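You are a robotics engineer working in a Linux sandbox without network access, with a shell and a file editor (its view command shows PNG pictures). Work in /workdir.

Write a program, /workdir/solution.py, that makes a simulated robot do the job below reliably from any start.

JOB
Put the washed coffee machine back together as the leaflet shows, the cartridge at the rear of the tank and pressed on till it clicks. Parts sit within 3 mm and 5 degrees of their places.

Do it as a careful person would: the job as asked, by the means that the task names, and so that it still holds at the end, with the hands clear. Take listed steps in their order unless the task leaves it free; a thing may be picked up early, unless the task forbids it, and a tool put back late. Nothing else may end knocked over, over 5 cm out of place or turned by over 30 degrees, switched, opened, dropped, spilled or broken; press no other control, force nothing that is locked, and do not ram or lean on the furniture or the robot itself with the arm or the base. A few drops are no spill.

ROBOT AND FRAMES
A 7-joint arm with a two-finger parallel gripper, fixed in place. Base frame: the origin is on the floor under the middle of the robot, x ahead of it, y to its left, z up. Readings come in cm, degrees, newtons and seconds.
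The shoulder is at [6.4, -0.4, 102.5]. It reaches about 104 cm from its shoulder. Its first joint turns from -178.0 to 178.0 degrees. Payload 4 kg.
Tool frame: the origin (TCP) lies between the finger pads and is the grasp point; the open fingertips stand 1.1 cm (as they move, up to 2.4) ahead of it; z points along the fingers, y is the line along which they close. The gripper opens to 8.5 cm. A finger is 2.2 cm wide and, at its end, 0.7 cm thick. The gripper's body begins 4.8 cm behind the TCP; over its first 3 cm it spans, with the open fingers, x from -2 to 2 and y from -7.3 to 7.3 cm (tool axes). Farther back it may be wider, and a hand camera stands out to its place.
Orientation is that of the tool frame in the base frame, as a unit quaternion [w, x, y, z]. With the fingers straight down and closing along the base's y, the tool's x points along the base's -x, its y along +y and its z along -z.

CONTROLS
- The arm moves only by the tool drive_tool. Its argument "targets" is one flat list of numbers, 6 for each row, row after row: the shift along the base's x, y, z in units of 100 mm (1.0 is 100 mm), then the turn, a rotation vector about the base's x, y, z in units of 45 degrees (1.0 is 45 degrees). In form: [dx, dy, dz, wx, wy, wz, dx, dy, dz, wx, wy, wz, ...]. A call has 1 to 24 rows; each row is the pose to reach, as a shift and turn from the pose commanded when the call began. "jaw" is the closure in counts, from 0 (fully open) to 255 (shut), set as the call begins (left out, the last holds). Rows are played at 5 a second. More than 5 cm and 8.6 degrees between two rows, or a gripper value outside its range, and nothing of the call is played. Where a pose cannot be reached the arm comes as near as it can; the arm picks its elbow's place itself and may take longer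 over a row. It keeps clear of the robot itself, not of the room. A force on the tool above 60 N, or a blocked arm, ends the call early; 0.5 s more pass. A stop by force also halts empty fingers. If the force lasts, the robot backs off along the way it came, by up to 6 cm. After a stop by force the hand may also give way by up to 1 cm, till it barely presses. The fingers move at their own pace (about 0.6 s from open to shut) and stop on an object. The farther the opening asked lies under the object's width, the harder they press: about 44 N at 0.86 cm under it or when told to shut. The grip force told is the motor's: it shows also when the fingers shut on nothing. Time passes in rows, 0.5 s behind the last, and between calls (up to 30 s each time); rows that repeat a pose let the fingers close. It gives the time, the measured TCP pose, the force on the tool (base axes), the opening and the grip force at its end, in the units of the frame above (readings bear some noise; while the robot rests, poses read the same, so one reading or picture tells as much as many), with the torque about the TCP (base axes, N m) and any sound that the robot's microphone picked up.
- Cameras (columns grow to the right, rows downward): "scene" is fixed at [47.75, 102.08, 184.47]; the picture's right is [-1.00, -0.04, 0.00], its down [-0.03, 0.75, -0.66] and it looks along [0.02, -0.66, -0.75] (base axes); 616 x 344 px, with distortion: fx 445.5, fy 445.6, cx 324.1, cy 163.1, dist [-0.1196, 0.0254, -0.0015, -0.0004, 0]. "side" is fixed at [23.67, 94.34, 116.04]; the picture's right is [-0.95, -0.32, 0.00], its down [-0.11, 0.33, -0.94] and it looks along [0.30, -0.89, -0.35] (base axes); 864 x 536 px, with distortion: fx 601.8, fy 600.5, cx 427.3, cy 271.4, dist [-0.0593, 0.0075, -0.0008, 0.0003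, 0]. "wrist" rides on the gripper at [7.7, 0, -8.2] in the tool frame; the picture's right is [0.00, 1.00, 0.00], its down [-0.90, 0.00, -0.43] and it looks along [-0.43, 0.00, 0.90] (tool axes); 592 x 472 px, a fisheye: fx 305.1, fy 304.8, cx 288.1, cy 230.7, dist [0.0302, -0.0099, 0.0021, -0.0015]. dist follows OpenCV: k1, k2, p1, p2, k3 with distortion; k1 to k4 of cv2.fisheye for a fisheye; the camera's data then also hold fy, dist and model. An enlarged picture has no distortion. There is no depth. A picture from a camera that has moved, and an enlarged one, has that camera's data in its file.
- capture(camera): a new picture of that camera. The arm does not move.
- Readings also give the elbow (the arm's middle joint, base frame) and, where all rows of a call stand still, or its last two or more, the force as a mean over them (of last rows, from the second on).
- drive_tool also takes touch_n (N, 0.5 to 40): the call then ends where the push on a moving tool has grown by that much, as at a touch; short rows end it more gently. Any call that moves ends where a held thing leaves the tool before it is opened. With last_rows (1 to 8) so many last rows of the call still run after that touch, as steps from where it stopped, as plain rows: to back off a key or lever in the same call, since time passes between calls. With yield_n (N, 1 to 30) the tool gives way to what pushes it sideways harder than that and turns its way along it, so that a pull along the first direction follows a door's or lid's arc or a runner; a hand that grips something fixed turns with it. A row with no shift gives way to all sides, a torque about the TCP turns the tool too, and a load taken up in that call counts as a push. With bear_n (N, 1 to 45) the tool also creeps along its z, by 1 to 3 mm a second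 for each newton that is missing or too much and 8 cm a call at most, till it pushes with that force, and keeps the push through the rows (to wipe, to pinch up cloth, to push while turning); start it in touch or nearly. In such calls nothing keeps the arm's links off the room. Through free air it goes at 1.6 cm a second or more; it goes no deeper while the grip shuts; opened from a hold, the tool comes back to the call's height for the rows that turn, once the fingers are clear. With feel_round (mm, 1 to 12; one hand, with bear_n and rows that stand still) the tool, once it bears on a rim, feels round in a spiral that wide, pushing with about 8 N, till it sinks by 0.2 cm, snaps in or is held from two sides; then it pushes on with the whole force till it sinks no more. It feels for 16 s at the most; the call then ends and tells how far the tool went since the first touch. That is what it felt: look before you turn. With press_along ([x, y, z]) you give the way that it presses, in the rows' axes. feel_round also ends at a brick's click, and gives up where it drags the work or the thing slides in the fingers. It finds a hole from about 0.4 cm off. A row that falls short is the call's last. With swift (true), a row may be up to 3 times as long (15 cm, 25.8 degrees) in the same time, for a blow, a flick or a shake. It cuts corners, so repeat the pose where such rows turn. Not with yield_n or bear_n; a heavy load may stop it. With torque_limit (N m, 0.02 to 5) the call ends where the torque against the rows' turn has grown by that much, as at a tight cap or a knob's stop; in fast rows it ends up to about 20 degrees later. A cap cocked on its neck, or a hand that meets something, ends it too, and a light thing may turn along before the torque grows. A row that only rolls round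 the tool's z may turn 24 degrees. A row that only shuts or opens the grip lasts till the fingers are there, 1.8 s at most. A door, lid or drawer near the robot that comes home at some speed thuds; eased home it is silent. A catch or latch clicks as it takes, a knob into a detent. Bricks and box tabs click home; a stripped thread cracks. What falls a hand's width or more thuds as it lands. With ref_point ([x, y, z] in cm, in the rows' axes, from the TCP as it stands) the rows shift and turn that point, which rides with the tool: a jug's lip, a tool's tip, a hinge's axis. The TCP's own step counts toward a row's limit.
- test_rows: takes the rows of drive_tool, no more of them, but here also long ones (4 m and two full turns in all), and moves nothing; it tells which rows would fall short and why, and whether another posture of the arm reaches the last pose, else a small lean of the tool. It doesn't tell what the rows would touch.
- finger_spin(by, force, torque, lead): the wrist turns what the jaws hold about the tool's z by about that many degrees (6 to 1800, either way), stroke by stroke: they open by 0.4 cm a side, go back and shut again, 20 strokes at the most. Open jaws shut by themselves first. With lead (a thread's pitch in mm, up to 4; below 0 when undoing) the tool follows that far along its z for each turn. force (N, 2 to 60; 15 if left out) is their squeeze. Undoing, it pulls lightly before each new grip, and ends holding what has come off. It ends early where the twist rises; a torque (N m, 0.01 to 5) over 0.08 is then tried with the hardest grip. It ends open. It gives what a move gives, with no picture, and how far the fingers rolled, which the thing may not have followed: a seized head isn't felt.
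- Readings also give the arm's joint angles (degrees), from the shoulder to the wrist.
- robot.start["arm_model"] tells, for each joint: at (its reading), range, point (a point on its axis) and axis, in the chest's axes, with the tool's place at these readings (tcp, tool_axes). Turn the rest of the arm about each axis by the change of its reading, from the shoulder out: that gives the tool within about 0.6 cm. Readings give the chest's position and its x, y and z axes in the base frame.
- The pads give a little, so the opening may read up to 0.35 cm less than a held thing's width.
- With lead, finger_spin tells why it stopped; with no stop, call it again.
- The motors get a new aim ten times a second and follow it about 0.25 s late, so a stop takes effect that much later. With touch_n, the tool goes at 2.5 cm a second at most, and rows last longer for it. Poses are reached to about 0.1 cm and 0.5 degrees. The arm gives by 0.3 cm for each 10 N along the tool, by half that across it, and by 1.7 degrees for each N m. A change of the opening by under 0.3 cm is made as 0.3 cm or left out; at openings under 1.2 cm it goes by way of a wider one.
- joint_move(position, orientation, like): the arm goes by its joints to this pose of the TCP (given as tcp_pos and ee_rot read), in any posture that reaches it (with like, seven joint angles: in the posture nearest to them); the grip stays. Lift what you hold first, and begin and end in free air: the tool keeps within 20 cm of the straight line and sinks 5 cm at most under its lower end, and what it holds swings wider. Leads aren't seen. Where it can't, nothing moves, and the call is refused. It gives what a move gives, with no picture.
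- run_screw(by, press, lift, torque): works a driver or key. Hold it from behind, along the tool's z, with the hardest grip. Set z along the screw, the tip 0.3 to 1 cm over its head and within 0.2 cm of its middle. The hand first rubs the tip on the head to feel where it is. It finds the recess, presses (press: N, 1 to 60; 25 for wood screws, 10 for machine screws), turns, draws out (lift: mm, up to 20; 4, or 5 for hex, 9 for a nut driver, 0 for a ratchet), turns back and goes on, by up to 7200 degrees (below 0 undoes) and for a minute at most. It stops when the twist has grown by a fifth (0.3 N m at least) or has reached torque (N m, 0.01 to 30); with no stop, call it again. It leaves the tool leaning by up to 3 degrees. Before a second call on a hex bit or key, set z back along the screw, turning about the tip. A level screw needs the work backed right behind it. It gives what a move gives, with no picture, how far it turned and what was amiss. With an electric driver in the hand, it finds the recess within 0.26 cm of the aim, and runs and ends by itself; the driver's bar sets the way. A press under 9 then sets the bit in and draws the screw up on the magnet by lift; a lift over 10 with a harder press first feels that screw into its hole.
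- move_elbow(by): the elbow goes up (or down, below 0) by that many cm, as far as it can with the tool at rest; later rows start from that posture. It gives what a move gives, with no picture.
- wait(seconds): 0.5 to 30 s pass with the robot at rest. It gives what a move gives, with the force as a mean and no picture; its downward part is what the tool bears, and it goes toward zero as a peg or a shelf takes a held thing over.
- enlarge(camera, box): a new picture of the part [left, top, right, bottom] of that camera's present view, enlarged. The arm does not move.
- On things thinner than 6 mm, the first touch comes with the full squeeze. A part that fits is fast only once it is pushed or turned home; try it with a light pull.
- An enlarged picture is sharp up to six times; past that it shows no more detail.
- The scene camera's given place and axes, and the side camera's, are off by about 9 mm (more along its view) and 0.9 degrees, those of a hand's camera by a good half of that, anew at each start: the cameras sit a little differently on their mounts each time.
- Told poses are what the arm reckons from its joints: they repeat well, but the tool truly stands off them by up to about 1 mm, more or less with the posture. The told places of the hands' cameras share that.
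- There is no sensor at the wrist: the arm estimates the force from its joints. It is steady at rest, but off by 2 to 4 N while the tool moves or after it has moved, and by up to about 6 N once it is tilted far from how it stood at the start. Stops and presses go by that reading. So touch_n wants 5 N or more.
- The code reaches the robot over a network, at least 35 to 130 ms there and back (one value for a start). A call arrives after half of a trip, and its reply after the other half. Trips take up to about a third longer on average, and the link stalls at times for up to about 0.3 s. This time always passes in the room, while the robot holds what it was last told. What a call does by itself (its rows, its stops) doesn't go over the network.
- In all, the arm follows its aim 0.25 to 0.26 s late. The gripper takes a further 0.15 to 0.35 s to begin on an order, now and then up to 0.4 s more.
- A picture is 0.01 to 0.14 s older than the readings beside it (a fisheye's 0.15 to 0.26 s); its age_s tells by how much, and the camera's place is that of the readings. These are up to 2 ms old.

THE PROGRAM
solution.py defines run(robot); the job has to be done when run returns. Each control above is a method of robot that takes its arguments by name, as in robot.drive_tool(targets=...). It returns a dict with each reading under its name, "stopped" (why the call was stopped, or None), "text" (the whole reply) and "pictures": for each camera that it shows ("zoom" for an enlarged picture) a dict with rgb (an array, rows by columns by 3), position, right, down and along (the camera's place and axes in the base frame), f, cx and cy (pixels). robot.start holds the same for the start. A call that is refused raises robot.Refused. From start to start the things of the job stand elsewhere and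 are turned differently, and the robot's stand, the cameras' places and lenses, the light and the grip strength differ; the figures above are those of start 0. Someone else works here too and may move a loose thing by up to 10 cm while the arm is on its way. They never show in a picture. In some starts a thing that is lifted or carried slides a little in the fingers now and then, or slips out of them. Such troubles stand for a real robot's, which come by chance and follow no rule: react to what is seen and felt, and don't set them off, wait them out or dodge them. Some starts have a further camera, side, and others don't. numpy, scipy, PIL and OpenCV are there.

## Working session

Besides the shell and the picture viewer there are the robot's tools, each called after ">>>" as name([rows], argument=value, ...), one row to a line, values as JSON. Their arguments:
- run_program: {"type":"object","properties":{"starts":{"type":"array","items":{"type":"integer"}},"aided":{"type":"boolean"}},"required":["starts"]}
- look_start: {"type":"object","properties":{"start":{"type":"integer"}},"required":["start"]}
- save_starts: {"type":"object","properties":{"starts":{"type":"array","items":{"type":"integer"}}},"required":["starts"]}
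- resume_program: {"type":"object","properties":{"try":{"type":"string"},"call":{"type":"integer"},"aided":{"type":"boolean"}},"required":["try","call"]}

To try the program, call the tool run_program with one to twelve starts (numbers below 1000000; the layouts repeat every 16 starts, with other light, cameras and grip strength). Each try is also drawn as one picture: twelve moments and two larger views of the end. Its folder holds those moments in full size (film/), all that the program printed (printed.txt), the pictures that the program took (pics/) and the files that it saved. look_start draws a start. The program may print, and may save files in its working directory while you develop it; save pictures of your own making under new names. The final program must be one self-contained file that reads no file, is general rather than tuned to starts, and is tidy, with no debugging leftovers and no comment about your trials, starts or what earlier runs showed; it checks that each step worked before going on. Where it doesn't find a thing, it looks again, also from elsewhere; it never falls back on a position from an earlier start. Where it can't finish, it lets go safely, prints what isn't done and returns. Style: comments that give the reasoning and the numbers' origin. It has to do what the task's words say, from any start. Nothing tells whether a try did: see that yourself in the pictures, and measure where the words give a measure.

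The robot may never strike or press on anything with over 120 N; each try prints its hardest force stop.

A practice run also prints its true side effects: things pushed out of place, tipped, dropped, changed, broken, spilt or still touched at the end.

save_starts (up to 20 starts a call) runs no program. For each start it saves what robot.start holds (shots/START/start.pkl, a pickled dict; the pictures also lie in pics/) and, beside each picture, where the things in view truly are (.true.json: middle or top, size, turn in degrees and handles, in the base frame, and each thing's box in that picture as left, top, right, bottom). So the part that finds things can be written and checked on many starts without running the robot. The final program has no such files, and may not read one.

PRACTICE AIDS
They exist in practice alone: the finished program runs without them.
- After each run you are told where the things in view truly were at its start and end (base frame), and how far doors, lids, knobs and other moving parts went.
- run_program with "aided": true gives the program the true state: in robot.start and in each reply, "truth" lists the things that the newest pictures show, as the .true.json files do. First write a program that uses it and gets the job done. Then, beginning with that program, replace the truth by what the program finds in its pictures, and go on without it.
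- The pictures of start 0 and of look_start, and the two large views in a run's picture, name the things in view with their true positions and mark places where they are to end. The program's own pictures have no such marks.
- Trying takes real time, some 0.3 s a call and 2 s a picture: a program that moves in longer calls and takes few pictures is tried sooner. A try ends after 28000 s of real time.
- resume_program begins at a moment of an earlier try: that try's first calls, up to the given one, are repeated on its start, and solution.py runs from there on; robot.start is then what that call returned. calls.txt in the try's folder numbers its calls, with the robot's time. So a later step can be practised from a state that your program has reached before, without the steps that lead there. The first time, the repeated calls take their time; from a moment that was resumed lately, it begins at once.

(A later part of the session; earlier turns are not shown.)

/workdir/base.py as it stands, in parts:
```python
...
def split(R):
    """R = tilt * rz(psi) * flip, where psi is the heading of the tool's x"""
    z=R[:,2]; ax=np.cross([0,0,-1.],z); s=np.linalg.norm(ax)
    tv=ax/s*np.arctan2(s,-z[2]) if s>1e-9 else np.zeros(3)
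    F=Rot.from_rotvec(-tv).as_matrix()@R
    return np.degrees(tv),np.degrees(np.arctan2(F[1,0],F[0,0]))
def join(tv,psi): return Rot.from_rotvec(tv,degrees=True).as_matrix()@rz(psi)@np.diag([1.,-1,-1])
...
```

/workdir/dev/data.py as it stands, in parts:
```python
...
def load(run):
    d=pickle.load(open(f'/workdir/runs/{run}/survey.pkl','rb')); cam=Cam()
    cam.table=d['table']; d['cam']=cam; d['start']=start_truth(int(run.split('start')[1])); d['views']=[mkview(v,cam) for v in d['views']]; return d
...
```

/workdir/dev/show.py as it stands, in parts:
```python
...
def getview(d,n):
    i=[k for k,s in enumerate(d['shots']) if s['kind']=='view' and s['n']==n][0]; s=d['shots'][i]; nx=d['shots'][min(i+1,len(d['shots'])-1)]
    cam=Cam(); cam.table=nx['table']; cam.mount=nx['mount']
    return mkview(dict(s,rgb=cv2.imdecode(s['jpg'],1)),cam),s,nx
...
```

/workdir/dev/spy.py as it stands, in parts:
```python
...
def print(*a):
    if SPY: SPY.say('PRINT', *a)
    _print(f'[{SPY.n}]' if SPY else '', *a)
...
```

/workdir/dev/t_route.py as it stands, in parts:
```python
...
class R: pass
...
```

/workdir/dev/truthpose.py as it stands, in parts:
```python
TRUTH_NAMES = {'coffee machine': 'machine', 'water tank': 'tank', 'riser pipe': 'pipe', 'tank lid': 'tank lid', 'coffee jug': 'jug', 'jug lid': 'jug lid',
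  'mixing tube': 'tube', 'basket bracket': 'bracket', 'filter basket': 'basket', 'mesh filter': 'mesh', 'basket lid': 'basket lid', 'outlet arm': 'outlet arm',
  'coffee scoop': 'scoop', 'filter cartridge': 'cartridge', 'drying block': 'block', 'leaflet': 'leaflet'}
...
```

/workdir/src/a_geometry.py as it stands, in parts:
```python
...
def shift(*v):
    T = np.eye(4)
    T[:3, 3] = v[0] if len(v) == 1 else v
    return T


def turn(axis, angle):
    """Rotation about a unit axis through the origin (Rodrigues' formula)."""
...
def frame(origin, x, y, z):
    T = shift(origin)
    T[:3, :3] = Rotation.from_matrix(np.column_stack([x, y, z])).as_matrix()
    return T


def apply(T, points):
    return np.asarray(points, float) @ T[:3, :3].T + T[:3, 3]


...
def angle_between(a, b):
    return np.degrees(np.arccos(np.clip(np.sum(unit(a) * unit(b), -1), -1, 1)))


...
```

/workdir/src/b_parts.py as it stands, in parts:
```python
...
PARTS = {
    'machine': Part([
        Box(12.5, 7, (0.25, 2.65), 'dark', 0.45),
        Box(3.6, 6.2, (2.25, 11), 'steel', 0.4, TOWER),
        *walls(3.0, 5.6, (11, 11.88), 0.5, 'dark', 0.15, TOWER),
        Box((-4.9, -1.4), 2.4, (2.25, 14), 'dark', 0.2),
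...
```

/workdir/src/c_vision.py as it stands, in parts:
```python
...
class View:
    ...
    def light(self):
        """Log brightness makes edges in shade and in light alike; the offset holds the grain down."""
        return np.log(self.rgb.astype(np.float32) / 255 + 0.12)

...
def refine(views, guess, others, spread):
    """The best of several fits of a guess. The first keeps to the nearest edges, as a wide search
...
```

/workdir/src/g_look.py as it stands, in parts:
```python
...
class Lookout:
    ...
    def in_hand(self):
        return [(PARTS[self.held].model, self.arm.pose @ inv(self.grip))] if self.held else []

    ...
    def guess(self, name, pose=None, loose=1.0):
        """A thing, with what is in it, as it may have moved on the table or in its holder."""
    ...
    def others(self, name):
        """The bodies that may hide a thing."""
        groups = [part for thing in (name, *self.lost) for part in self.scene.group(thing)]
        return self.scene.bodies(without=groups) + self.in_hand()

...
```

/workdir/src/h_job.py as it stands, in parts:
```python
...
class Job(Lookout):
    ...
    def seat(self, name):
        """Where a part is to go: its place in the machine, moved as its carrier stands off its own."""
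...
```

```bash
cd /workdir/dev && cat > t_lineup.py <<'EOF'
"""relative error (held part vs machine) at line-ups, with variants of the machine's z give"""
from t_route import *
import re
def job_of(d,s):
    r=R(); r.start=d['start']; job=Job(r); job.scene.poses={k:frame(p[:3,3],*p[:3,:3].T) for k,p in s['poses'].items()}; job.scene.bases=dict(s['bases']); job.scene.table[:]=s['table']; job.camera.mount=s['mount']
    job.held,job.grip,job.width,job.lost=s['held'],s['grip'],s['width'],dict(s['lost']); vars(job).update(s['extra'])
    job.arm.pose,job.arm.angles,job.arm.opening=s['tool'],s['angles'],s['opening']; return job
if __name__=='__main__':
  rows=[]
  for run in sorted(glob.glob('/workdir/runs/01[67]_*')+glob.glob('/workdir/runs/02*')):
    if not os.path.exists(run+'/shots.pkl'): continue
    d=pickle.load(open(run+'/shots.pkl','rb')); L=open(run+'/log.txt').read().split('\n')
    ns=[int(L[i+1].split('view')[1]) for i,l in enumerate(L) if '> line_up' in l and 'view' in L[i+1] and any('refit machine' in x for x in L[i:i+30])]
    for n in ns:
        v,s,nx=getview(d,n)
        if not s['held'] or 'coffee machine' not in s['fresh']: continue
        T={TRUTH_NAMES.get(k):t for k,t in s['things'].items() if k in s['fresh']}
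        if s['held'] not in T: continue
        job=job_of(d,s); v.camera=job.camera; name=s['held']
        if np.linalg.norm((job.in_hand()[0][1]-job.seat(name))[:2,3])>1.5: continue
        job.grip=nx['grip'] if nx['held']==name else s['grip']
        model,pose=job.in_hand()[0]; eh=apply(pose,model.middle)-T[name]['centre']
        M=shift(T['machine']['centre'])@turn(Z,T['machine']['yaw'])@shift(-PARTS['machine'].model.middle-[0,0.2,-0.125])
        out=[]
        for gz,gt in ((0,0),(0.02,0),(0.1,0),(0.1,0.3)):
            g=job.guess('machine',loose=0.5); g.give[2]=gz; g.give[3:5]=gt
            g=refine([v],g,job.others('machine'),0.35)
            em=apply(g.pose,PARTS[name].seat[:3,3]+model.middle)-apply(M,PARTS[name].seat[:3,3]+model.middle)
            out.append(eh-em)
        slant=angle_between(v.pose[:3,2],-Z)
        rows.append((slant,name,run.split('/')[-1],n,np.array(out)))
  pickle.dump(rows,open('/workdir/tmp/lineup.pkl','wb'))
  for lo,hi in ((0,25),(25,40),(40,55),(55,70),(70,120)):
    E=np.array([r[4] for r in rows if lo<=r[0]<hi])
    if len(E): print(lo,hi,len(E),'xy rms',np.sqrt((E[...,:2]**2).sum(-1).mean(0)),'p90',np.percentile(np.linalg.norm(E[...,:2],axis=-1),90,axis=0),'z',E[...,2].mean(0),E[...,2].std(0))
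EOF
time python3 t_lineup.py
```

```text
0 25 173 xy rms [0.29 0.29 0.29 0.29] p90 [0.18 0.18 0.17 0.19] z [0.05 0.05 0.04 0.05] [0.15 0.15 0.15 0.15]
25 40 146 xy rms [0.11 0.11 0.11 0.11] p90 [0.17 0.17 0.17 0.18] z [0.03 0.03 0.02 0.02] [0.13 0.13 0.13 0.13]
40 55 10 xy rms [0.2  0.2  0.21 0.2 ] p90 [0.33 0.33 0.35 0.34] z [ 0.01  0.01 -0.01  0.  ] [0.18 0.18 0.19 0.19]
55 70 2 xy rms [0.14 0.13 0.11 0.11] p90 [0.14 0.14 0.13 0.13] z [-0.07 -0.06 -0.   -0.01] [0.01 0.02 0.06 0.06]
70 120 8 xy rms [0.25 0.25 0.25 0.25] p90 [0.36 0.36 0.34 0.34] z [-0.03 -0.02 -0.02 -0.01] [0.1 0.1 0.1 0.1]
real	4m18.728s
user	8m23.280s
sys	0m2.905s
```

```bash
cd /workdir/dev && python3 -c "
import pickle,numpy as np
np.set_printoptions(suppress=True,precision=2,linewidth=200)
rows=pickle.load(open('/workdir/tmp/lineup.pkl','rb'))
for r in rows:
    if np.linalg.norm(r[4][0,:2])>.22 or r[0]>55 or abs(r[4][0,2])>.3: print(round(r[0]),r[1:4],r[4][0],r[4][2])
import collections
for n in dict.fromkeys(r[1] for r in rows):
    E=np.array([r[4][0] for r in rows if r[1]==n]); print(n,len(E),np.median(np.linalg.norm(E[:,:2],axis=1)).round(2),np.median(E[:,2]).round(2))
"
```

```text
17 ('jug', '016_start1', 310) [-0.1   0.03  0.32] [-0.1   0.03  0.35]
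16 ('basket lid', '016_start1', 730) [-0.05 -0.24  0.25] [-0.05 -0.14  0.02]
25 ('scoop', '016_start1', 800) [-0.03 -0.28  0.19] [-0.01 -0.24  0.06]
46 ('outlet arm', '016_start1', 831) [-0.05 -0.32  0.21] [-0.06 -0.38  0.34]
27 ('cartridge', '016_start2', 125) [-0.25  0.03 -0.18] [-0.25  0.03 -0.22]
26 ('tube', '016_start4', 260) [ 0.08 -0.23 -0.03] [ 0.08 -0.21 -0.1 ]
25 ('basket lid', '016_start4', 370) [ 0.02 -0.16  0.35] [-0.02 -0.13  0.08]
25 ('basket lid', '016_start4', 404) [ 0.04 -0.09  0.32] [ 0.04 -0.1   0.26]
46 ('outlet arm', '016_start4', 510) [-0.14 -0.38  0.31] [-0.05 -0.34  0.14]
45 ('jug', '016_start9', 186) [-0.17  0.18 -0.02] [-0.17  0.18 -0.03]
4 ('outlet arm', '017_start12', 535) [0.08 0.02 0.34] [0.08 0.02 0.35]
27 ('cartridge', '017_start8', 104) [-0.24 -0.04 -0.38] [-0.24 -0.04 -0.38]
25 ('cartridge', '021_start1000', 175) [0.27 0.04 0.16] [0.26 0.03 0.11]
15 ('jug', '021_start1001', 308) [ 1.71 -3.11  0.12] [ 1.71 -3.12  0.08]
116 ('pipe', '021_start1002', 237) [-0.17  0.2  -0.21] [-0.16  0.16 -0.19]
116 ('pipe', '021_start1002', 239) [-0.49  0.34 -0.18] [-0.49  0.35 -0.18]
54 ('cartridge', '021_start1007', 200) [-0.02  0.22 -0.42] [-0.01  0.22 -0.43]
106 ('tube', '021_start1010', 444) [ 0.05  0.07 -0.03] [ 0.04  0.03 -0.01]
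115 ('pipe', '021_start1011', 250) [ 0.11  0.02 -0.02] [-0.    0.17  0.04]
105 ('basket lid', '022_start1016', 529) [-0.08  0.04 -0.  ] [-0.08  0.13  0.07]
90 ('outlet arm', '022_start1016', 842) [-0.02 -0.11  0.11] [0.02 0.04 0.  ]
56 ('pipe', '022_start1021', 231) [ 0.07  0.11 -0.06] [0.05 0.05 0.06]
4 ('jug', '022_start1021', 414) [-0.19 -0.16 -0.36] [-0.2  -0.16 -0.38]
16 ('cartridge', '022_start1024', 127) [0.29 0.04 0.19] [0.29 0.03 0.15]
16 ('cartridge', '022_start1024', 129) [ 0.21 -0.07  0.19] [ 0.22 -0.07  0.2 ]
96 ('basket lid', '022_start1024', 707) [0.06 0.06 0.04] [0.05 0.04 0.07]
97 ('basket lid', '022_start1024', 709) [0.12 0.1  0.04] [0.12 0.1  0.05]
32 ('tank lid', '022_start1025', 254) [-0.41  0.06  0.15] [-0.37  0.06  0.12]
27 ('cartridge', '022_start1026', 123) [0.25 0.   1.07] [0.25 0.01 1.1 ]
65 ('pipe', '022_start1026', 209) [-0.1   0.1  -0.07] [-0.1   0.09 -0.06]
5 ('tank', '022_start1028', 126) [0.07 0.04 1.45] [0.08 0.05 1.47]
3 ('tank', '022_start1028', 128) [0.12 0.06 0.35] [0.12 0.06 0.36]
2 ('tank', '022_start1028', 130) [0.12 0.05 0.37] [0.12 0.05 0.36]
tank 36 0.07 0.01
cartridge 37 0.15 0.0
pipe 29 0.12 0.01
tank lid 31 0.09 0.0
jug 40 0.12 0.05
jug lid 28 0.06 -0.0
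tube 22 0.08 -0.02
bracket 20 0.08 0.01
basket 20 0.07 0.08
mesh 19 0.08 0.02
basket lid 20 0.1 0.03
scoop 19 0.08 -0.03
outlet arm 18 0.1 0.04
```

```bash
cd /workdir && cat runs/022_start1024/printed.txt | tail -12 | cut -c1-250; ls runs/022_start1024; python3 - <<'EOF'
import pickle,sys
sys.path.insert(0,'/workdir/dev')
d=pickle.load(open('/workdir/runs/022_start1024/shots.pkl','rb'))
last=None
for s in d['shots']:
    t=s['things'].get('outlet arm')
    if t and t['centre']!=last: print(s['n'],t['centre'],t['yaw'],t.get('tilt')); last=t['centre']
    t=s['things'].get('coffee scoop')
EOF
grep -n 'HEARD' runs/022_start1024/log.txt
```

```text
[772] HEARD 772 thud, thud, thud scoop
[775] DROP scoop h 24 went 6 z 0.9 tilt 90 
[775] Trying again: the scoop has slipped out of the fingers.
[791] Trying again: the scoop is not where it was.
[820] Trying again: the block is not where it was.
[828] HEARD 828 thud scoop
[828] Trying again: the scoop has slipped out of the fingers.
[907] Trying again: the outlet arm is not where it was.
[972] Stopping: the outlet arm is nowhere to be seen.
[973] Not done: outlet arm.
[975] OFF: outlet arm [ 23.9  -34.76 -96.  ] yaw 7 tilt 90
[975] calls 975 time 1970.9 cpu 333
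calls.txt
film
film.png
log.txt
pics
printed.txt
shots.pkl
solution.py
4 [48.2, 7.6, 75.2] 88.0 0
357 [47.6, 7.7, 75.2] 85.0 0
397 [39.8, 8.5, 75.2] 101.0 0
779 [26.6, -16.6, 1.1] -91.0 90
2110:[ 582 1136.8]   PRINT HEARD 582 thud mesh
2408:[ 670 1311.2]   PRINT HEARD 670 thud basket lid
2761:[ 772 1519.0]   PRINT HEARD 772 thud, thud, thud scoop
2992:[ 828 1648.4]   PRINT HEARD 828 thud scoop
```

```bash
cd /workdir && python3 - <<'EOF'
import pickle,sys
d=pickle.load(open('/workdir/runs/022_start1024/shots.pkl','rb'))
for s in d['shots']:
    if 340<s['n']<800 and s['kind']=='view' and 'outlet arm' in s['fresh']: print(s['n'],s['things']['outlet arm']['centre'],s['poses'].get('outlet arm',[[0]*4]*3)[0][3].round(1),end=' | ')
EOF
echo; W=170 ./lg 022_start1024 352 402 'fit |> |view|refit|find' | cut -c1-170 | head -60
```

```text
342 [48.2, 7.6, 75.2] 48.5 | 357 [47.6, 7.7, 75.2] 48.5 | 360 [47.6, 7.7, 75.2] 48.5 | 363 [47.6, 7.7, 75.2] 48.5 | 366 [47.6, 7.7, 75.2] 48.5 | 370 [47.6, 7.7, 75.2] 48.5 | 373 [47.6, 7.7, 75.2] 48.5 | 376 [47.6, 7.7, 75.2] 48.5 | 379 [47.6, 7.7, 75.2] 48.5 | 382 [47.6, 7.7, 75.2] 48.5 | 385 [47.6, 7.7, 75.2] 48.5 | 388 [47.6, 7.7, 75.2] 48.5 | 389 [47.6, 7.7, 75.2] 48.5 | 391 [47.6, 7.7, 75.2] 48.5 | 393 [47.6, 7.7, 75.2] 48.5 | 397 [39.8, 8.5, 75.2] 48.5 | 401 [39.8, 8.5, 75.2] 48.5 | 407 [39.8, 8.5, 75.2] 48.5 | 410 [39.8, 8.5, 75.2] 48.5 | 413 [39.8, 8.5, 75.2] 48.5 | 416 [39.8, 8.5, 75.2] 48.5 | 418 [39.8, 8.5, 75.2] 48.5 | 420 [39.8, 8.5, 75.2] 48.5 | 424 [39.8, 8.5, 75.2] 48.5 | 429 [39.8, 8.5, 75.2] 48.5 | 431 [39.8, 8.5, 75.2] 48.5 | 437 [39.8, 8.5, 75.2] 48.5 | 441 [39.8, 8.5, 75.2] 48.5 | 443 [39.8, 8.5, 75.2] 48.5 | 445 [39.8, 8.5, 75.2] 48.5 | 449 [39.8, 8.5, 75.2] 48.5 | 463 [39.8, 8.5, 75.2] 48.5 | 466 [39.8, 8.5, 75.2] 48.5 |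 470 [39.8, 8.5, 75.2] 48.5 | 473 [39.8, 8.5, 75.2] 48.5 | 476 [39.8, 8.5, 75.2] 48.5 | 479 [39.8, 8.5, 75.2] 48.5 | 482 [39.8, 8.5, 75.2] 48.5 | 485 [39.8, 8.5, 75.2] 48.5 | 489 [39.8, 8.5, 75.2] 48.5 | 490 [39.8, 8.5, 75.2] 48.5 | 492 [39.8, 8.5, 75.2] 48.5 | 494 [39.8, 8.5, 75.2] 48.5 | 498 [39.8, 8.5, 75.2] 48.5 | 504 [39.8, 8.5, 75.2] 48.5 | 506 [39.8, 8.5, 75.2] 48.5 | 516 [39.8, 8.5, 75.2] 48.5 | 519 [39.8, 8.5, 75.2] 48.5 | 523 [39.8, 8.5, 75.2] 48.5 | 526 [39.8, 8.5, 75.2] 48.5 | 528 [39.8, 8.5, 75.2] 48.5 | 530 [39.8, 8.5, 75.2] 48.5 | 534 [39.8, 8.5, 75.2] 48.5 | 541 [39.8, 8.5, 75.2] 48.5 | 543 [39.8, 8.5, 75.2] 48.5 | 549 [39.8, 8.5, 75.2] 48.5 | 554 [39.8, 8.5, 75.2] 48.5 | 558 [39.8, 8.5, 75.2] 48.5 | 561 [39.8, 8.5, 75.2] 48.5 | 565 [39.8, 8.5, 75.2] 48.5 | 568 [39.8, 8.5, 75.2] 48.5 | 569 [39.8, 8.5, 75.2] 48.5 | 571 [39.8, 8.5, 75.2] 48.5 | 573 [39.8, 8.5, 75.2] 48.5 | 577 [39.8, 8.5, 75.2] 48.5 | 589 [39.8, 8.5, 75.2] 48.5 | 592 [39.8, 8.5, 75.2] 48.5 | 596 [39.8, 8.5, 75.2] 48.5 | 599 [39.8, 8.5, 75.2] 48.5 | 602 [39.8, 8.5, 75.2] 48.5 | 605 [39.8, 8.5, 75.2] 48.5 | 607 [39.8, 8.5, 75.2] 48.5 | 609 [39.8, 8.5, 75.2] 48.5 | 613 [39.8, 8.5, 75.2] 48.5 | 618 [39.8, 8.5, 75.2] 48.5 | 620 [39.8, 8.5, 75.2] 48.5 | 627 [39.8, 8.5, 75.2] 48.5 | 631 [39.8, 8.5, 75.2] 48.5 | 633 [39.8, 8.5, 75.2] 48.5 | 635 [39.8, 8.5, 75.2] 48.5 | 639 [39.8, 8.5, 75.2] 48.5 | 646 [39.8, 8.5, 75.2] 48.5 | 649 [39.8, 8.5, 75.2] 48.5 | 653 [39.8, 8.5, 75.2] 48.5 | 656 [39.8, 8.5, 75.2] 48.5 | 658 [39.8, 8.5, 75.2] 48.5 | 660 [39.8, 8.5, 75.2] 48.5 | 664 [39.8, 8.5, 75.2] 48.5 | 677 [39.8, 8.5, 75.2] 48.5 | 680 [39.8, 8.5, 75.2] 48.5 | 684 [39.8, 8.5, 75.2] 48.5 | 687 [39.8, 8.5, 75.2] 48.5 | 690 [39.8, 8.5, 75.2] 48.5 | 694 [39.8, 8.5, 75.2] 48.5 | 696 [39.8, 8.5, 75.2] 48.5 | 698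 [39.8, 8.5, 75.2] 48.5 | 702 [39.8, 8.5, 75.2] 48.5 | 707 [39.8, 8.5, 75.2] 48.5 | 709 [39.8, 8.5, 75.2] 48.5 | 715 [39.8, 8.5, 75.2] 48.5 | 720 [39.8, 8.5, 75.2] 48.5 | 723 [39.8, 8.5, 75.2] 48.5 | 727 [39.8, 8.5, 75.2] 48.5 | 732 [39.8, 8.5, 75.2] 48.5 | 734 [39.8, 8.5, 75.2] 48.5 | 738 [39.8, 8.5, 75.2] 48.5 | 742 [39.8, 8.5, 75.2] 48.5 | 744 [39.8, 8.5, 75.2] 48.5 | 746 [39.8, 8.5, 75.2] 48.5 | 752 [39.8, 8.5, 75.2] 48.5 | 756 [39.8, 8.5, 75.2] 48.5 | 758 [39.8, 8.5, 75.2] 48.5 | 760 [39.8, 8.5, 75.2] 48.5 | 764 [39.8, 8.5, 75.2] 48.5 | 779 [26.6, -16.6, 1.1] 48.5 | 782 [26.6, -16.6, 1.1] 48.5 | 786 [26.6, -16.6, 1.1] 48.5 | 791 [26.6, -16.6, 1.1] 48.5 | 795 [26.6, -16.6, 1.1] 48.5 | 798 [26.6, -16.6, 1.1] 48.5 | 
[ 352 615.0] PRINT DROP bracket h 19 went 16 z 1.8 tilt 180 
[ 352 615.0] <! travel Trouble('the bracket has slipped out of the fingers')
[ 352 615.0] <! put Trouble('the bracket has slipped out of the fingers')
[ 352 615.0] PRINT Trying again: the bracket has slipped out of the fingers.
[ 353 616.9] . drive 5 [ 63.65 2.9 109. ] F [-0.3 -0.7 -0.2] w 2.64 q [ 2 39 0 42 0 99 73] 
[ 354 621.9] . joint 0 [ 56.52 -1.33 109.66] F [-1.3 1. 0. ] w 2.64 q [ 0 18 2 76 1 74 -9] 
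[ 355 624.2] . drive 5 {'jaw': 0} [ 56.52 -1.33 109.64] F [-1.3 0.99 0.17] w 8.51 q [ 0 18 1 76 1 74 -9] 
[ 356 625.0] . drive 1 {'touch_n': 12.0} [ 56.43 -1.42 109.51] F [-1.2 0.5 0.5] w 8.51 q [ 0 18 2 77 1 74 -9] 
[ 358 629.7] . joint 0 [40.93 4.13 96.17] F [0.1 0.9 0.3] w 8.51 q [ 11 4 -4 122 15 43 47] 
[ 359 630.5] . drive 1 {'touch_n': 12.0} [40.95 4.11 96.17] F [-0.6 0.6 0.5] w 8.51 q [ 11 4 -4 121 15 44 46] 
[ 361 636.6] . joint 0 [41.2 -1. 95.85] F [-0.6 1. -0.3] w 8.51 q [-15 5 3 123 -27 44 -55] 
[ 362 637.4] . drive 1 {'touch_n': 12.0} [41.23 -1.03 95.95] F [-1.1 0.9 0.1] w 8.51 q [-15 6 3 123 -27 45 -55] 
[ 364 641.6] . joint 0 [ 48.88 -16.94 102.93] F [-0.6 0.7 1. ] w 8.51 q [-43 19 0 97 -37 68 -14] 
[ 365 642.4] . drive 1 {'touch_n': 12.0} [ 48.81 -16.82 102.92] F [-0.5 1.2 0.7] w 8.51 q [-43 19 0 97 -37 68 -14] 
[ 367 645.4] . joint 0 [43.48 -1.62 96.65] F [-0.8 -0.5 0. ] w 8.51 q [ -1 17 -1 102 3 65 -13] 
[ 368 648.2] . joint 0 [ 47.1 12.69 101.65] F [-2. 1. -0.9] w 8.51 q [ 41 15 -2 108 43 62 -12] 
[ 369 648.9] . drive 1 {'touch_n': 12.0} [ 47.11 12.55 101.66] F [-2.3 0.9 -1.5] w 8.51 q [ 42 15 -1 108 44 62 -12] 
[ 371 655.6] . joint 0 [ 56.49 -1.4 114.42] F [-0.3 0.7 -0.5] w 8.51 q [ 1 18 2 68 1 83 -9] 
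[ 372 656.4] . drive 1 {'touch_n': 12.0} [ 56.5 -1.32 114.6 ] F [-0.5 0.4 -0.8] w 8.51 q [ 1 18 2 68 1 83 -9] 
[ 374 660.9] . joint 0 [ 57.4 -5.24 114.53] F [-0.6 0.4 0.2] w 8.51 q [ -8 22 3 62 -9 87 -80] 
[ 375 661.7] . drive 1 {'touch_n': 12.0} [ 57.34 -5.33 114.53] F [-0.7 0.5 -0.1] w 8.51 q [ -8 22 4 63 -9 87 -80] 
[ 377 670.0] . joint 0 [ 55.17 0.6 114.08] F [0.3 0.8 0.4] w 8.51 q [ 4 15 -2 74 8 78 65] 
[ 378 670.8] . drive 1 {'touch_n': 12.0} [ 55.2 0.59 114. ] F [0. 0.7 0.1] w 8.51 q [ 4 15 -2 74 8 78 65] 
[ 380 703.1] . joint 0 [44.87 -2.75 97.46] F [1. 0.9 0.6] w 8.51 q [-15 14 -2 105 -12 60 89] 
[ 381 703.9] . drive 1 {'touch_n': 12.0} [44.88 -2.73 97.43] F [ 0.6 1.2 -0.2] w 8.51 q [-15 14 -2 105 -13 59 90] 
[ 383 713.6] . joint 0 [43.24 2.03 97.91] F [ 0.4 0.8 -0.3] w 8.51 q [ 2 6 5 114 -9 50 -83] 
[ 384 714.4] . drive 1 {'touch_n': 12.0} [43.26 2.03 97.91] F [ 0.4 0.3 -0.4] w 8.51 q [ 2 7 5 114 -8 50 -84] 
[ 385 714.4] < next_step t[51r-14 c7.3] t[85 c3.6] grips [ 7.22 -3.7 0.16]a90w1.3/c5.0 (6.0s)
[ 386 727.8] . joint 0 [44.38 -6.36 91.22] F [0.3 0.5 1.1] w 8.51 q [-46 31 1 121 -60 62 -42] 
[ 387 730.0] . drive 5 {'jaw': 186} [44.36 -6.35 91.21] F [0.25 0.39 1.18] w 2.36 q [-46 31 1 121 -60 62 -42] 
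[ 390 734.8] . drive 5 {'touch_n': 12.0} [44.31 -6.36 82.35] F [0.6 0.5 1.5] w 2.36 q [-47 44 0 123 -67 54 -27] 
[ 392 738.1] . drive 12 {'touch_n': 7.0} [45.76 -4.01 80.06] F [-1.6 0.5 1.2] w 2.36 q [-45 48 -3 123 -73 51 -22] 
[ 394 740.9] . drive 10 {'touch_n': 7.0} [46.87 -2.58 78.64] F [-0.9 0.2 1.3] w 2.36 q [-43 51 -4 124 -78 49 -19] 
[ 395 742.9] . drive 5 {'jaw': 252} [46.87 -2.57 78.63] F [-0.94 0.04 1.5 ] w 1.27 q [-43 51 -4 124 -78 49 -19] 
[ 396 744.3] . drive 4 {'touch_n': 20} [46.87 -2.6 79.83] F [-0.6 1.2 0.3] w 1.27 q [-43 49 -4 124 -77 50 -21] 
[ 397 744.3] < take bracket: d[ 0.05 -0.01 0.04] yaw -3.2 tilt 167.7/168; machine: d[-0.07 0.06 0.02] yaw -0.7 tilt 0.0/0 (6.5s)
[ 397 744.3] < next_step t[74 c2.3] grips [ 7.02 -3.73 0.04]a90w1.3/c0.0 (1.8s)
[ 398 749.5] . drive 10 [ 46.86 -2.53 114.93] F [-1.8 1.5 1.4] w 1.23 q [-39 8 1 100 -52 84 -82] 
[ 399 754.0] . joint 0 [ 49.44 0.36 102.25] F [-0.8 0.8 0. ] w 1.23 q [ 9 28 2 76 10 89 -91] 
[ 400 757.9] . joint 0 [ 63.29 30.88 116.28] F [-3. 1.4 -0.5] w 1.2 q [ 56 48 2 52 71 94 -100] 
[ 402 773.1] . drive 11 {'touch_n': 12.0} [63.26 30.77 82.97] F [-2.1 2.8 0.4] w 0.0 q [ 56 74 2 63 71 82 -134] stopped in row 11: the held thing left the tool; the comma
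[ 402 773.1] <! travel Trouble('the bracket has slipped out of the fingers')
[ 402 773.1] <! put Trouble('the bracket has slipped out of the fingers')
[ 402 773.1] PRINT Trying again: the bracket has slipped out of the fingers.
```

```bash
cd /workdir && grep -n -B8 'REFUSED drive' runs/022_start1026/log.txt | grep -v 'fit ' | cut -c1-220 | head -24; echo; grep -n 'PRINT' runs/022_start1019/log.txt | cut -c1-200; cat dev/t_any.py | head -30
```

```text
428-[ 114  208.7]   . drive 5 {'jaw': 201} [ 56.39  11.82 105.64] F [-1.64 -0.71 -1.59] w 1.85 q [13 30  0 65  0 86 10]  
429-[ 115  210.7]   . drive 5 {'jaw': 252} [ 56.39  11.83 105.64] F [-1.72 -0.62 -1.46] w 1.29 q [13 30  0 65  0 86 10]  
430-[ 117  210.7]   PRINT DROP cartridge h 23 went 0 z 25.4 tilt 1 
431-[ 118  210.7]   view 118
436:[ 119  210.7]   REFUSED drive_tool row 1 steps farther than a row can; nothing moved

416:[ 108  223.8]   PRINT HEARD 108 thud cartridge
419:[ 108  223.8] PRINT Trying again: the cartridge has slipped out of the fingers.
693:[ 183  365.0] PRINT Stopping: the cartridge is nowhere to be seen.
695:[ 184  373.8] PRINT Not done: cartridge, pipe, tank lid, jug, jug lid, tube, bracket, basket, mesh, basket lid, scoop, outlet arm.
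696:[ 186  373.8] PRINT OFF: cartridge [-14.76 -10.14 -11.4 ] yaw 0 tilt 0; pipe [-23.52 -21.59 -11.  ] yaw 0 tilt 0; tank lid [-25.92   3.69 -20.47] yaw 23 tilt 0; jug [16.59  8.66 -2.63] yaw -20 til
697:[ 186  373.8] PRINT calls 186 time 373.8 cpu 69
"""t_any.py RUN PART n1 n2 n3 : free search in these views"""
from t_route import *
import g_look
run,name=sys.argv[1],sys.argv[2]; ns=list(map(int,sys.argv[3:])); d=loadrun(run)
vs=[getview(d,n) for n in ns]; st=vs[-1][1]
r=R(); r.start=d['start']; job=Job(r); job.scene.poses={k:p for k,p in st['poses'].items() if k!=name}; job.scene.bases={k:v for k,v in st['bases'].items() if k!=name}; job.scene.table[:]=st['table']; job.lost={name:0}
views=[v[0] for v in vs]; t=[t for t in d['shots'][-1]['things'].values() if TRUTH_NAMES.get(t['name'])==name][0] if not os.environ.get('NOW') else [t for t in st['things'].values() if TRUTH_NAMES.get(t['name'])==name][0]
print('true',t['centre'],t.get('tilt'),t['yaw']); m=PARTS[name].model
_fit=fit
def fit2(views,gs,others,*a,**k):
    b=gs[0].pose; _fit(views,gs,others,*a,**k); g=gs[0]
    if os.environ.get('V') or g.support>.5: print(f'  rough {np.linalg.norm(apply(b,m.middle)-t["centre"]):5.1f} tilt {angle_between(b[:3,2],Z):4.0f} -> {np.linalg.norm(apply(g.pose,m.middle)-t["centre"]):5.1f} tilt {angle_between(g.pose[:3,2],Z):4.0f} sup {g.support:.2f} n {g.count} col {colour_support(views,g.bodies[0],others):.2f}')
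g_look.fit=fit2
for v in views: v.known=job.others(name)
around=np.r_[st['lost'][name][:2],job.scene.height+12]; t0=time.time()
ok=job.find(name,views,around,15,[]); print(ok,time.time()-t0, apply(job.scene.poses[name],m.middle)-t['centre'] if ok else '')
sheet([draw(v,[b for b in job.scene.bodies([name] if ok else [])],job.others(name),size=450) for v in views],len(views))
```

```bash
cd /workdir && sed -n 420,440p runs/022_start1026/log.txt | cut -c1-200; echo; W=150 ./lg 022_start1019 100 185 '\. |travel' | cut -c1-150 | grep -vE 'sup 0\.[0-3]' | head -70
```

```text
[ 109  198.7] > put cartridge
[ 109  198.7]  > next_step
[ 109  198.7]  < next_step machine[1 c1.2] grips [-0.24 -0.02  6.18]a90w1.3/c0.0 (0.1s)
[ 109  198.7]  > travel
[ 110  200.9]   . drive 5  [55.54 23.96 99.24] F [-1.8 -1.5 -1.6] w 1.29 q [25 35 -2 67  1 78 65]  
[ 111  203.4]   . joint 0  [ 55.99  17.17 102.09] F [-1.6 -1.2 -2.4] w 1.29 q [19 32  1 68  0 80 35]  
[ 112  204.8]   . drive 3  [ 55.97  17.18 108.2 ] F [-1.8  0.  -2.4] w 1.29 q [19 31  1 58  0 91 35]  
[ 113  206.8]   . joint 0  [ 56.39  11.8  105.65] F [-1.6 -0.8 -1.8] w 1.29 q [13 30  0 65  0 86 10]  
[ 114  208.7]   . drive 5 {'jaw': 201} [ 56.39  11.82 105.64] F [-1.64 -0.71 -1.59] w 1.85 q [13 30  0 65  0 86 10]  
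[ 115  210.7]   . drive 5 {'jaw': 252} [ 56.39  11.83 105.64] F [-1.72 -0.62 -1.46] w 1.29 q [13 30  0 65  0 86 10]  
[ 117  210.7]   PRINT DROP cartridge h 23 went 0 z 25.4 tilt 1 
[ 118  210.7]   view 118
[ 118  210.7]   > refit machine
[ 118  210.7]    fit machine sup 0.85 n 606 moved [-0.06  0.04  0.  ] [-0.   -0.   -0.04]
[ 118  210.7]    fit machine sup 0.85 n 608 moved [-0.06  0.04  0.  ] [-0.   -0.   -0.04]
[ 118  210.7]   < refit 0.0788367904859459 machine: d[-0.01 -0.1   0.  ] yaw -0.2 tilt 0.0/0 (0.1s)
[ 119  210.7]   REFUSED drive_tool row 1 steps farther than a row can; nothing moved
[ 119  210.7]  <! travel Trouble('a move was refused: row 1 steps farther than a row can; nothing moved')
[ 119  210.7] <! put Trouble('a move was refused: row 1 steps farther than a row can; nothing moved')
[ 119  210.7] PRINT Trying again: a move was refused: row 1 steps farther than a row can; nothing moved.
[ 119  210.7] > put cartridge

[ 102 209.0] view 102
[ 102 209.0] > refit_held
[ 102 209.0] fit cartridge sup 0.50 n 270 moved [-0.33 0.04 -0.43] [-0.66 6.8 1.98]
[ 102 209.0] fit cartridge sup 0.55 n 284 moved [ 0.15 0.05 -0.79] [-0.58 9.28 0.93]
[ 102 209.0] fit cartridge sup 0.47 n 257 moved [ 0.43 0.1 -0.66] [-0.81 6.26 1.43]
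[ 102 209.0] fit cartridge sup 0.57 n 275 moved [0.16 0.03 0.15] [-0.21 0.61 0.66]
[ 102 209.0] fit cartridge sup 0.50 n 275 moved [ 0.09 0.04 -0.23] [-0.07 2.84 0.33]
[ 102 209.0] fit cartridge sup 0.51 n 260 moved [0.05 0.08 0.29] [-0.03 -1.97 1.73]
[ 102 209.0] fit cartridge sup 0.50 n 280 moved [ 0.23 0.11 -0.86] [-0.65 10.64 1.09]
[ 102 209.0] < refit_held 0.5673024671820283 cartridge: d[ 0.41 0.09 -0.32] yaw 0.0 tilt 87.4/90 (0.2s)
[ 102 209.0] < take cartridge: d[ 0.41 0.09 -0.32] yaw 0.0 tilt 87.4/90; machine: d[ 0.07 -0.03 -0.04] yaw -0.1 tilt 0.0/0 (6.5s)
[ 102 209.0] > put cartridge
[ 102 209.0] > next_step
[ 107 222.3] view 107
[ 107 222.3] > refit machine
[ 107 222.3] < refit 0.1974817676869503 machine: d[ 0.19 -0.06 -0.04] yaw -0.4 tilt 0.0/0 (0.1s)
[ 108 223.8] PRINT HEARD 108 thud cartridge
[ 108 223.8] <! put Trouble('the cartridge has slipped out of the fingers')
[ 108 223.8] PRINT Trying again: the cartridge has slipped out of the fingers.
[ 113 232.1] view 113
[ 113 232.1] > find_in_holder cartridge
[ 113 232.1] < find_in_holder False (0.0s)
[ 113 232.1] > find cartridge
[ 113 232.1] < find True cartridge: d[ 0.01 -0.01 0.01] yaw 0.0 tilt 0.0/0 (0.2s)
[ 116 236.2] view 116
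[ 120 243.5] view 120
[ 120 243.5] > find cartridge
[ 120 243.5] < find False cartridge: d[ 0.01 -0.01 0.01] yaw 0.0 tilt 0.0/0 (0.2s)
[ 120 243.5] > find cartridge
[ 120 243.5] < find False (0.3s)
[ 123 249.4] view 123
[ 125 252.4] REFUSED joint_move it found no way there; nothing moved
[ 128 256.3] view 128
[ 128 256.3] > find_in_holder cartridge
[ 128 256.3] < find_in_holder False (0.0s)
[ 128 256.3] > find cartridge
[ 128 256.3] < find False (2.2s)
[ 131 262.4] view 131
[ 134 267.9] view 134
[ 137 277.0] view 137
[ 137 277.0] > find cartridge
[ 137 277.0] < find False (9.9s)
[ 140 294.9] view 140
[ 143 298.1] view 143
[ 146 301.2] view 146
[ 149 305.3] view 149
[ 152 308.1] view 152
[ 155 311.9] view 155
[ 155 311.9] > find cartridge
[ 155 311.9] < find False (3.4s)
[ 158 318.8] view 158
[ 161 322.6] view 161
[ 165 329.9] view 165
[ 165 329.9] > find cartridge
[ 165 329.9] fit cartridge sup 0.40 n 167 moved [ 0.44 0.07 -0.25] [ 5.72 -1.05 -0.24]
[ 165 329.9] fit cartridge sup 0.42 n 70 moved [ 0.37 0.16 -0.37] [2.68 0.57 2.54]
[ 165 329.9] fit cartridge sup 0.40 n 197 moved [ 0.01 -0.28 0.17] [-3.12 -2.18 -2.68]
[ 165 329.9] fit cartridge sup 0.43 n 170 moved [-0.52 0.43 -0.2 ] [0.24 2.64 2.47]
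[ 165 329.9] < find False (12.8s)
[ 168 346.8] view 168
[ 171 349.7] view 171
[ 174 353.8] view 174
[ 177 357.9] view 177
[ 180 361.0] view 180
[ 183 365.0] view 183
[ 183 365.0] > find cartridge
[ 183 365.0] < find False (3.3s)
[ 183 365.0] PRINT Stopping: the cartridge is nowhere to be seen.
[ 184 373.8] PRINT Not done: cartridge, pipe, tank lid, jug, jug lid, tube, bracket, basket, mesh, basket lid, scoop, outlet arm.
```

```bash
cd /workdir && W=150 ./lg 022_start1019 113 120 '\. |travel' | cut -c1-150 | head -30; python3 dev/show.py 022_start1019 102 113 116 120 -c 4 -s 420
```

```text
[ 113 232.1] view 113
[ 113 232.1] > find_in_holder cartridge
[ 113 232.1] < find_in_holder False (0.0s)
[ 113 232.1] > find cartridge
[ 113 232.1] < find True cartridge: d[ 0.01 -0.01 0.01] yaw 0.0 tilt 0.0/0 (0.2s)
[ 116 236.2] view 116
[ 120 243.5] view 120
[ 120 243.5] > find cartridge
[ 120 243.5] < find False cartridge: d[ 0.01 -0.01 0.01] yaw 0.0 tilt 0.0/0 (0.2s)
[ 120 243.5] > find cartridge
[ 120 243.5] < find False (0.3s)
```

View /workdir/tmp/a.png

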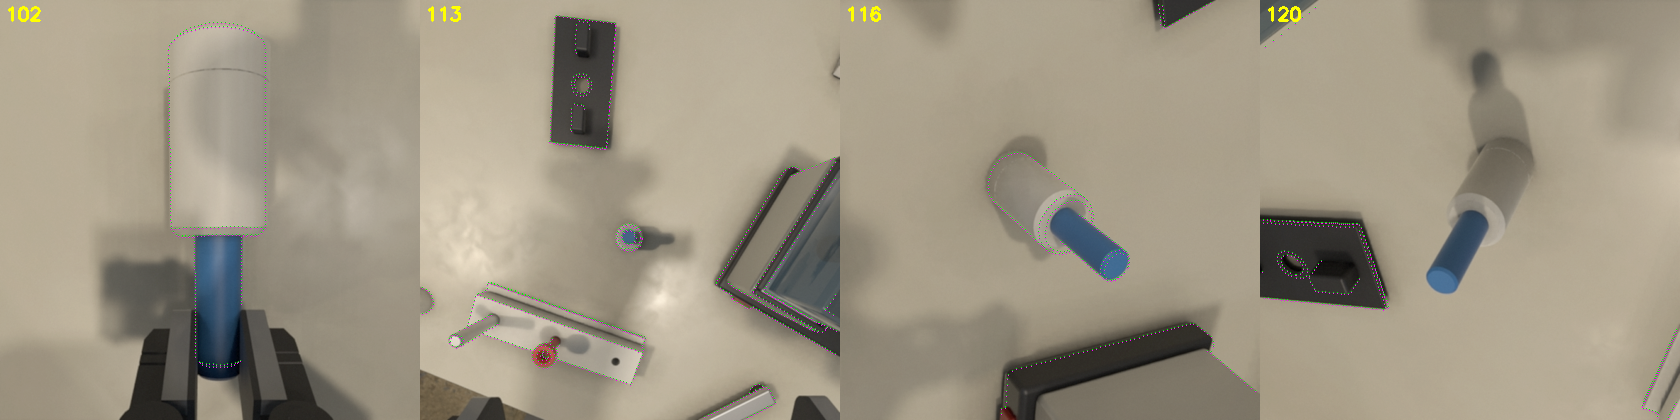

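```bash
cd /workdir && cat lg; awk '/^\[ 113/,/^\[ 121/' runs/022_start1019/log.txt | grep -E 'fit|find' | cut -c1-140 | head -30
```

```text
#!/bin/sh
# lg RUN FROM TO [pattern to drop] : log lines between these calls
awk -v a=$2 -v b=$3 '{n=substr($0,2,4)+0; if (n>=a && n<=b) print}' /workdir/runs/$1/log.txt | grep -Ev "${4:-^$}" | sed 's/stopped in row \([0-9]*\): the force on the tool changed.*/TOUCH@\1/; s/  */ /g' | cut -c1-${W:-190}
[ 113  232.1] > find_in_holder cartridge
[ 113  232.1] < find_in_holder False  (0.0s)
[ 113  232.1] > find cartridge
[ 113  232.1]  fit cartridge sup 0.67 n 64 moved [ 0.04 -0.04 -0.  ] [-0.   -0.    0.27]
[ 113  232.1]  fit cartridge sup 0.67 n 64 moved [-0. -0. -0.] [-0.   -0.    0.26]
[ 113  232.1]  fit cartridge sup 0.29 n 80 moved [ 0.16 -0.01  0.  ] [-0. -0.  1.]
[ 113  232.1]  fit cartridge sup 0.30 n 76 moved [ 0.12  0.11 -0.  ] [-0.    0.   -3.18]
[ 113  232.1]  fit cartridge sup 0.24 n 80 moved [-1.09  0.66 -0.  ] [ 0.   -0.   -2.67]
[ 113  232.1] < find True cartridge: d[ 0.01 -0.01  0.01] yaw 0.0 tilt 0.0/0 (0.2s)
[ 120  243.5] > find cartridge
[ 120  243.5]  fit cartridge sup 0.50 n 412 moved [ 0.25  0.15 -0.  ] [-0.   -0.   -1.22]
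[ 120  243.5]  fit cartridge sup 0.50 n 409 moved [ 0. -0. -0.] [-0.   -0.   -3.01]
[ 120  243.5]  fit cartridge sup 0.17 n 369 moved [-0.45  0.07 -0.  ] [ 0.   -0.   -5.98]
[ 120  243.5]  fit cartridge sup 0.15 n 372 moved [ 0.5  -0.69 -0.  ] [ 0.    0.   -1.38]
[ 120  243.5] < find False cartridge: d[ 0.01 -0.01  0.01] yaw 0.0 tilt 0.0/0 (0.2s)
[ 120  243.5] > find cartridge
[ 120  243.5]  fit cartridge sup 0.67 n 64 moved [ 0.04 -0.04 -0.  ] [-0.   -0.    0.27]
[ 120  243.5]  fit cartridge sup 0.67 n 64 moved [-0. -0. -0.] [-0.   -0.    0.26]
[ 120  243.5]  fit cartridge sup 0.29 n 80 moved [ 0.16 -0.01  0.  ] [-0. -0.  1.]
[ 120  243.5]  fit cartridge sup 0.30 n 76 moved [ 0.12  0.11 -0.  ] [-0.    0.   -3.18]
[ 120  243.5]  fit cartridge sup 0.24 n 80 moved [-1.09  0.66 -0.  ] [ 0.   -0.   -2.67]
[ 120  243.5]  fit cartridge sup 0.17 n 75 moved [-0.49  0.39  0.  ] [-0.   -0.   -0.16]
[ 120  243.5]  fit cartridge sup 0.17 n 72 moved [-0.66  0.71 -0.  ] [-0.  -0.   0.1]
[ 120  243.5]  fit cartridge sup 0.19 n 78 moved [ 0.17 -0.26 -0.  ] [ 0.   -0.   -0.04]
[ 120  243.5]  fit cartridge sup 0.24 n 82 moved [-0.66 -0.3   0.  ] [-0.   -0.   -3.47]
[ 120  243.5]  fit cartridge sup 0.12 n 80 moved [-0.58  0.67 -0.  ] [-0.  -0.   1.5]
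[ 120  243.5]  fit cartridge sup 0.20 n 71 moved [-0.41 -0.32  0.  ] [0.   0.   0.29]
[ 120  243.5]  fit cartridge sup 0.52 n 30 moved [1.5  0.88 0.  ] [ 0.   -0.    0.91]
[ 120  243.5]  fit cartridge sup 0.33 n 19 moved [-0.08  0.29 -0.  ] [ 0.   -0.    0.37]
[ 120  243.5]  fit cartridge sup 0.22 n 78 moved [ 1.28 -0.43 -0.  ] [0.   0.   0.16]
```

```bash
cd /workdir/dev && cat > t_grain.py <<'EOF'
from t_lineup import *
def grain(v):
    rows=v.light[4:-4:12]; rows=sum(v.light[4+k:v.light.shape[0]-4+k:12] for k in range(-2,3))/5
    s=np.linalg.norm(gaussian_filter1d(rows,0.9,axis=1,order=1),axis=2)
    lit=rows.mean(-1)>np.log(.35+.12)
    return np.percentile(s[lit],[50,75]) if lit.sum()>100 else np.zeros(2)
for run in sorted(glob.glob('/workdir/runs/01[67]_*')+glob.glob('/workdir/runs/02*')):
    if not os.path.exists(run+'/shots.pkl'): continue
    d=pickle.load(open(run+'/shots.pkl','rb')); L=open(run+'/log.txt').read()
    ns=[s['n'] for s in d['shots'] if s['kind']=='view']
    G=np.array([grain(getview(d,n)[0]) for n in ns[:30:3]])
    sup={p:[float(x) for x in re.findall(r'> refit %s\n.*?fit %s sup ([\d.]+)'%(p,p),L)] for p in ('cartridge','scoop','block','tank','jug','basket lid')}
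    print(run.split('/')[-1],(np.median(G,0)*1000).round(1),' '.join(f'{p} {np.median(s):.2f}' for p,s in sup.items() if s))
EOF
time python3 t_grain.py
```

```text
016_start0 [ 6.5 11.3] cartridge 0.64 scoop 0.74 block 0.78 tank 0.86 jug 0.84 basket lid 0.88
016_start1 [4.1 7.5] cartridge 0.70 scoop 0.79 block 0.74 tank 0.88 jug 0.87 basket lid 0.83
016_start13 [2.7 5.2] cartridge 0.67 scoop 0.79 block 0.74 tank 0.76 jug 0.83 basket lid 0.86
016_start2 [4.5 8.7] cartridge 0.66 scoop 0.78 block 0.81 tank 0.86 jug 0.85 basket lid 0.89
016_start3 [4.5 7.8] cartridge 0.67 scoop 0.66 block 0.75 tank 0.82 jug 0.78 basket lid 0.83
016_start4 [2.6 6.1] cartridge 0.61 scoop 0.79 block 0.75 tank 0.81 jug 0.73 basket lid 0.86
016_start7 [2.5 5.8] cartridge 0.69 block 0.78 tank 0.80
016_start9 [ 6.8 11.1] cartridge 0.65 scoop 0.74 block 0.75 tank 0.77 jug 0.74 basket lid 0.87
017_start10 [3.8 7.6] cartridge 0.66 scoop 0.74 block 0.76 tank 0.78 jug 0.78 basket lid 0.87
017_start11 [ 7.1 11.8] cartridge 0.71 scoop 0.74 block 0.80 tank 0.79 jug 0.85 basket lid 0.87
017_start12 [3.9 7. ] cartridge 0.68 scoop 0.72 block 0.74 tank 0.84 jug 0.80 basket lid 0.86
017_start14 [2.5 9.9] 
017_start15 [2.2 4.7] cartridge 0.68 block 0.80 tank 0.79 jug 0.86 basket lid 0.86
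017_start5 [2.6 4.9] cartridge 0.63 scoop 0.81 block 0.78 tank 0.81 jug 0.80 basket lid 0.86
017_start6 [ 6.  10.3] cartridge 0.65 scoop 0.69 block 0.80 tank 0.85 jug 0.85 basket lid 0.86
017_start8 [2.6 5.2] cartridge 0.63 scoop 0.72 block 0.68 tank 0.78 jug 0.79 basket lid 0.86
021_start1000 [4.  7.1] cartridge 0.64 block 0.79 tank 0.82
021_start1001 [ 6.3 10.6] cartridge 0.67 block 0.81 tank 0.80 jug 0.74
021_start1002 [ 6.9 11.5] cartridge 0.66 block 0.79 tank 0.80
021_start1003 [4.8 8.3] tank 0.75
021_start1005 [4.7 8.7] cartridge 0.68 block 0.78 tank 0.77 jug 0.85
021_start1006 [4.6 7.8] tank 0.75
021_start1007 [3.2 5.6] cartridge 0.61 block 0.80 tank 0.78
021_start1008 [3.  5.7] cartridge 0.62 block 0.81 tank 0.83
021_start1010 [4.2 9.4] cartridge 0.66 scoop 0.75 block 0.79 tank 0.87 jug 0.80 basket lid 0.88
021_start1011 [4.2 7.5] cartridge 0.67 block 0.80 tank 0.83 jug 0.87
021_start1014 [ 7.2 11.8] tank 0.74
022_start1016 [4.5 8.1] cartridge 0.66 scoop 0.74 block 0.59 tank 0.80 jug 0.83 basket lid 0.81
022_start1017 [2.8 5.8] cartridge 0.67 block 0.78 tank 0.78 jug 0.75
022_start1018 [ 5.9 10.2] cartridge 0.65 scoop 0.73 block 0.73 tank 0.76 jug 0.81 basket lid 0.87
022_start1019 [3.  7.3] cartridge 0.63 tank 0.79
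022_start1020 [3.3 6. ] cartridge 0.69 block 0.81 tank 0.89 jug 0.85
022_start1021 [3.5 6.8] cartridge 0.65 block 0.81 tank 0.77 jug 0.85
022_start1024 [2.7 5.4] cartridge 0.62 scoop 0.77 block 0.74 tank 0.87 jug 0.82 basket lid 0.85
022_start1025 [ 6.2 10.8] cartridge 0.65 block 0.77 tank 0.78 jug 0.75
022_start1026 [2.5 5.5] cartridge 0.66 block 0.79 tank 0.89 jug 0.83
022_start1028 [4.9 9. ] cartridge 0.66 tank 0.82
real	0m5.397s
user	0m4.170s
sys	0m1.210s
```

```bash
cd /workdir && grep -n -A1 '> refit cartridge' runs/022_start1019/log.txt | grep fit\ c | cut -c1-100; grep -n -A1 '> refit cartridge' runs/017_start5/log.txt | grep ' fit c' | cut -c1-100;  grep -n -A1 '> settle cartridge' runs/017_start5/log.txt | grep ' fit c' | cut -c1-100
```

```text
350:[  94  186.5]   > refit cartridge
351-[  94  186.5]    fit cartridge sup 0.64 n 240 moved [-0.    0.01  0.  ] [-0.  -0.   0.1]
362:[  96  199.4]  > refit cartridge
363-[  96  199.4]   fit cartridge sup 0.63 n 289 moved [0.02 0.01 0.  ] [-0.   -0.   -0.03]
374:[  98  202.6]  > refit cartridge
375-[  98  202.6]   fit cartridge sup 0.59 n 285 moved [ 0.05 -0.    0.  ] [ 0. -0.  0.]
272-[  64  145.8]    fit cartridge sup 0.62 n 206 moved [-0.02  0.08 -0.  ] [-0.    0.    0.53]
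289-[  67  153.1]   fit cartridge sup 0.68 n 257 moved [-0.11 -0.26  0.  ] [-0.    0.   -0.11]
295-[  69  156.5]   fit cartridge sup 0.67 n 236 moved [-0.01 -0.03  0.  ] [-0.    0.    0.01]
339-[  85  197.5]   fit cartridge sup 0.63 n 235 moved [ 0.03 -0.07  0.  ] [0.   0.   0.67]
360-[  91  211.5]    fit cartridge sup 0.64 n 200 moved [ 0.06 -0.01  0.  ] [-0.   -0.   -0.16]
372-[  93  214.7]   fit cartridge sup 0.61 n 257 moved [0.01 0.02 0.  ] [-0.   -0.   -0.18]
384-[  95  217.9]   fit cartridge sup 0.62 n 262 moved [ 0.11 -0.04 -0.  ] [-0.    0.   -0.89]
447-[ 114  255.5]    fit cartridge sup 0.78 n 79 moved [ 0.12  0.03 -0.  ] [-0.34  1.54  0.  ]
453-[ 116  256.9]    fit cartridge sup 0.76 n 78 moved [ 0.01  0.01 -0.  ] [-0.09  0.22  0.  ]
464-[ 119  261.1]    fit cartridge sup 0.78 n 83 moved [ 0.02 -0.   -0.  ] [ 0.    0.28 -0.  ]
```

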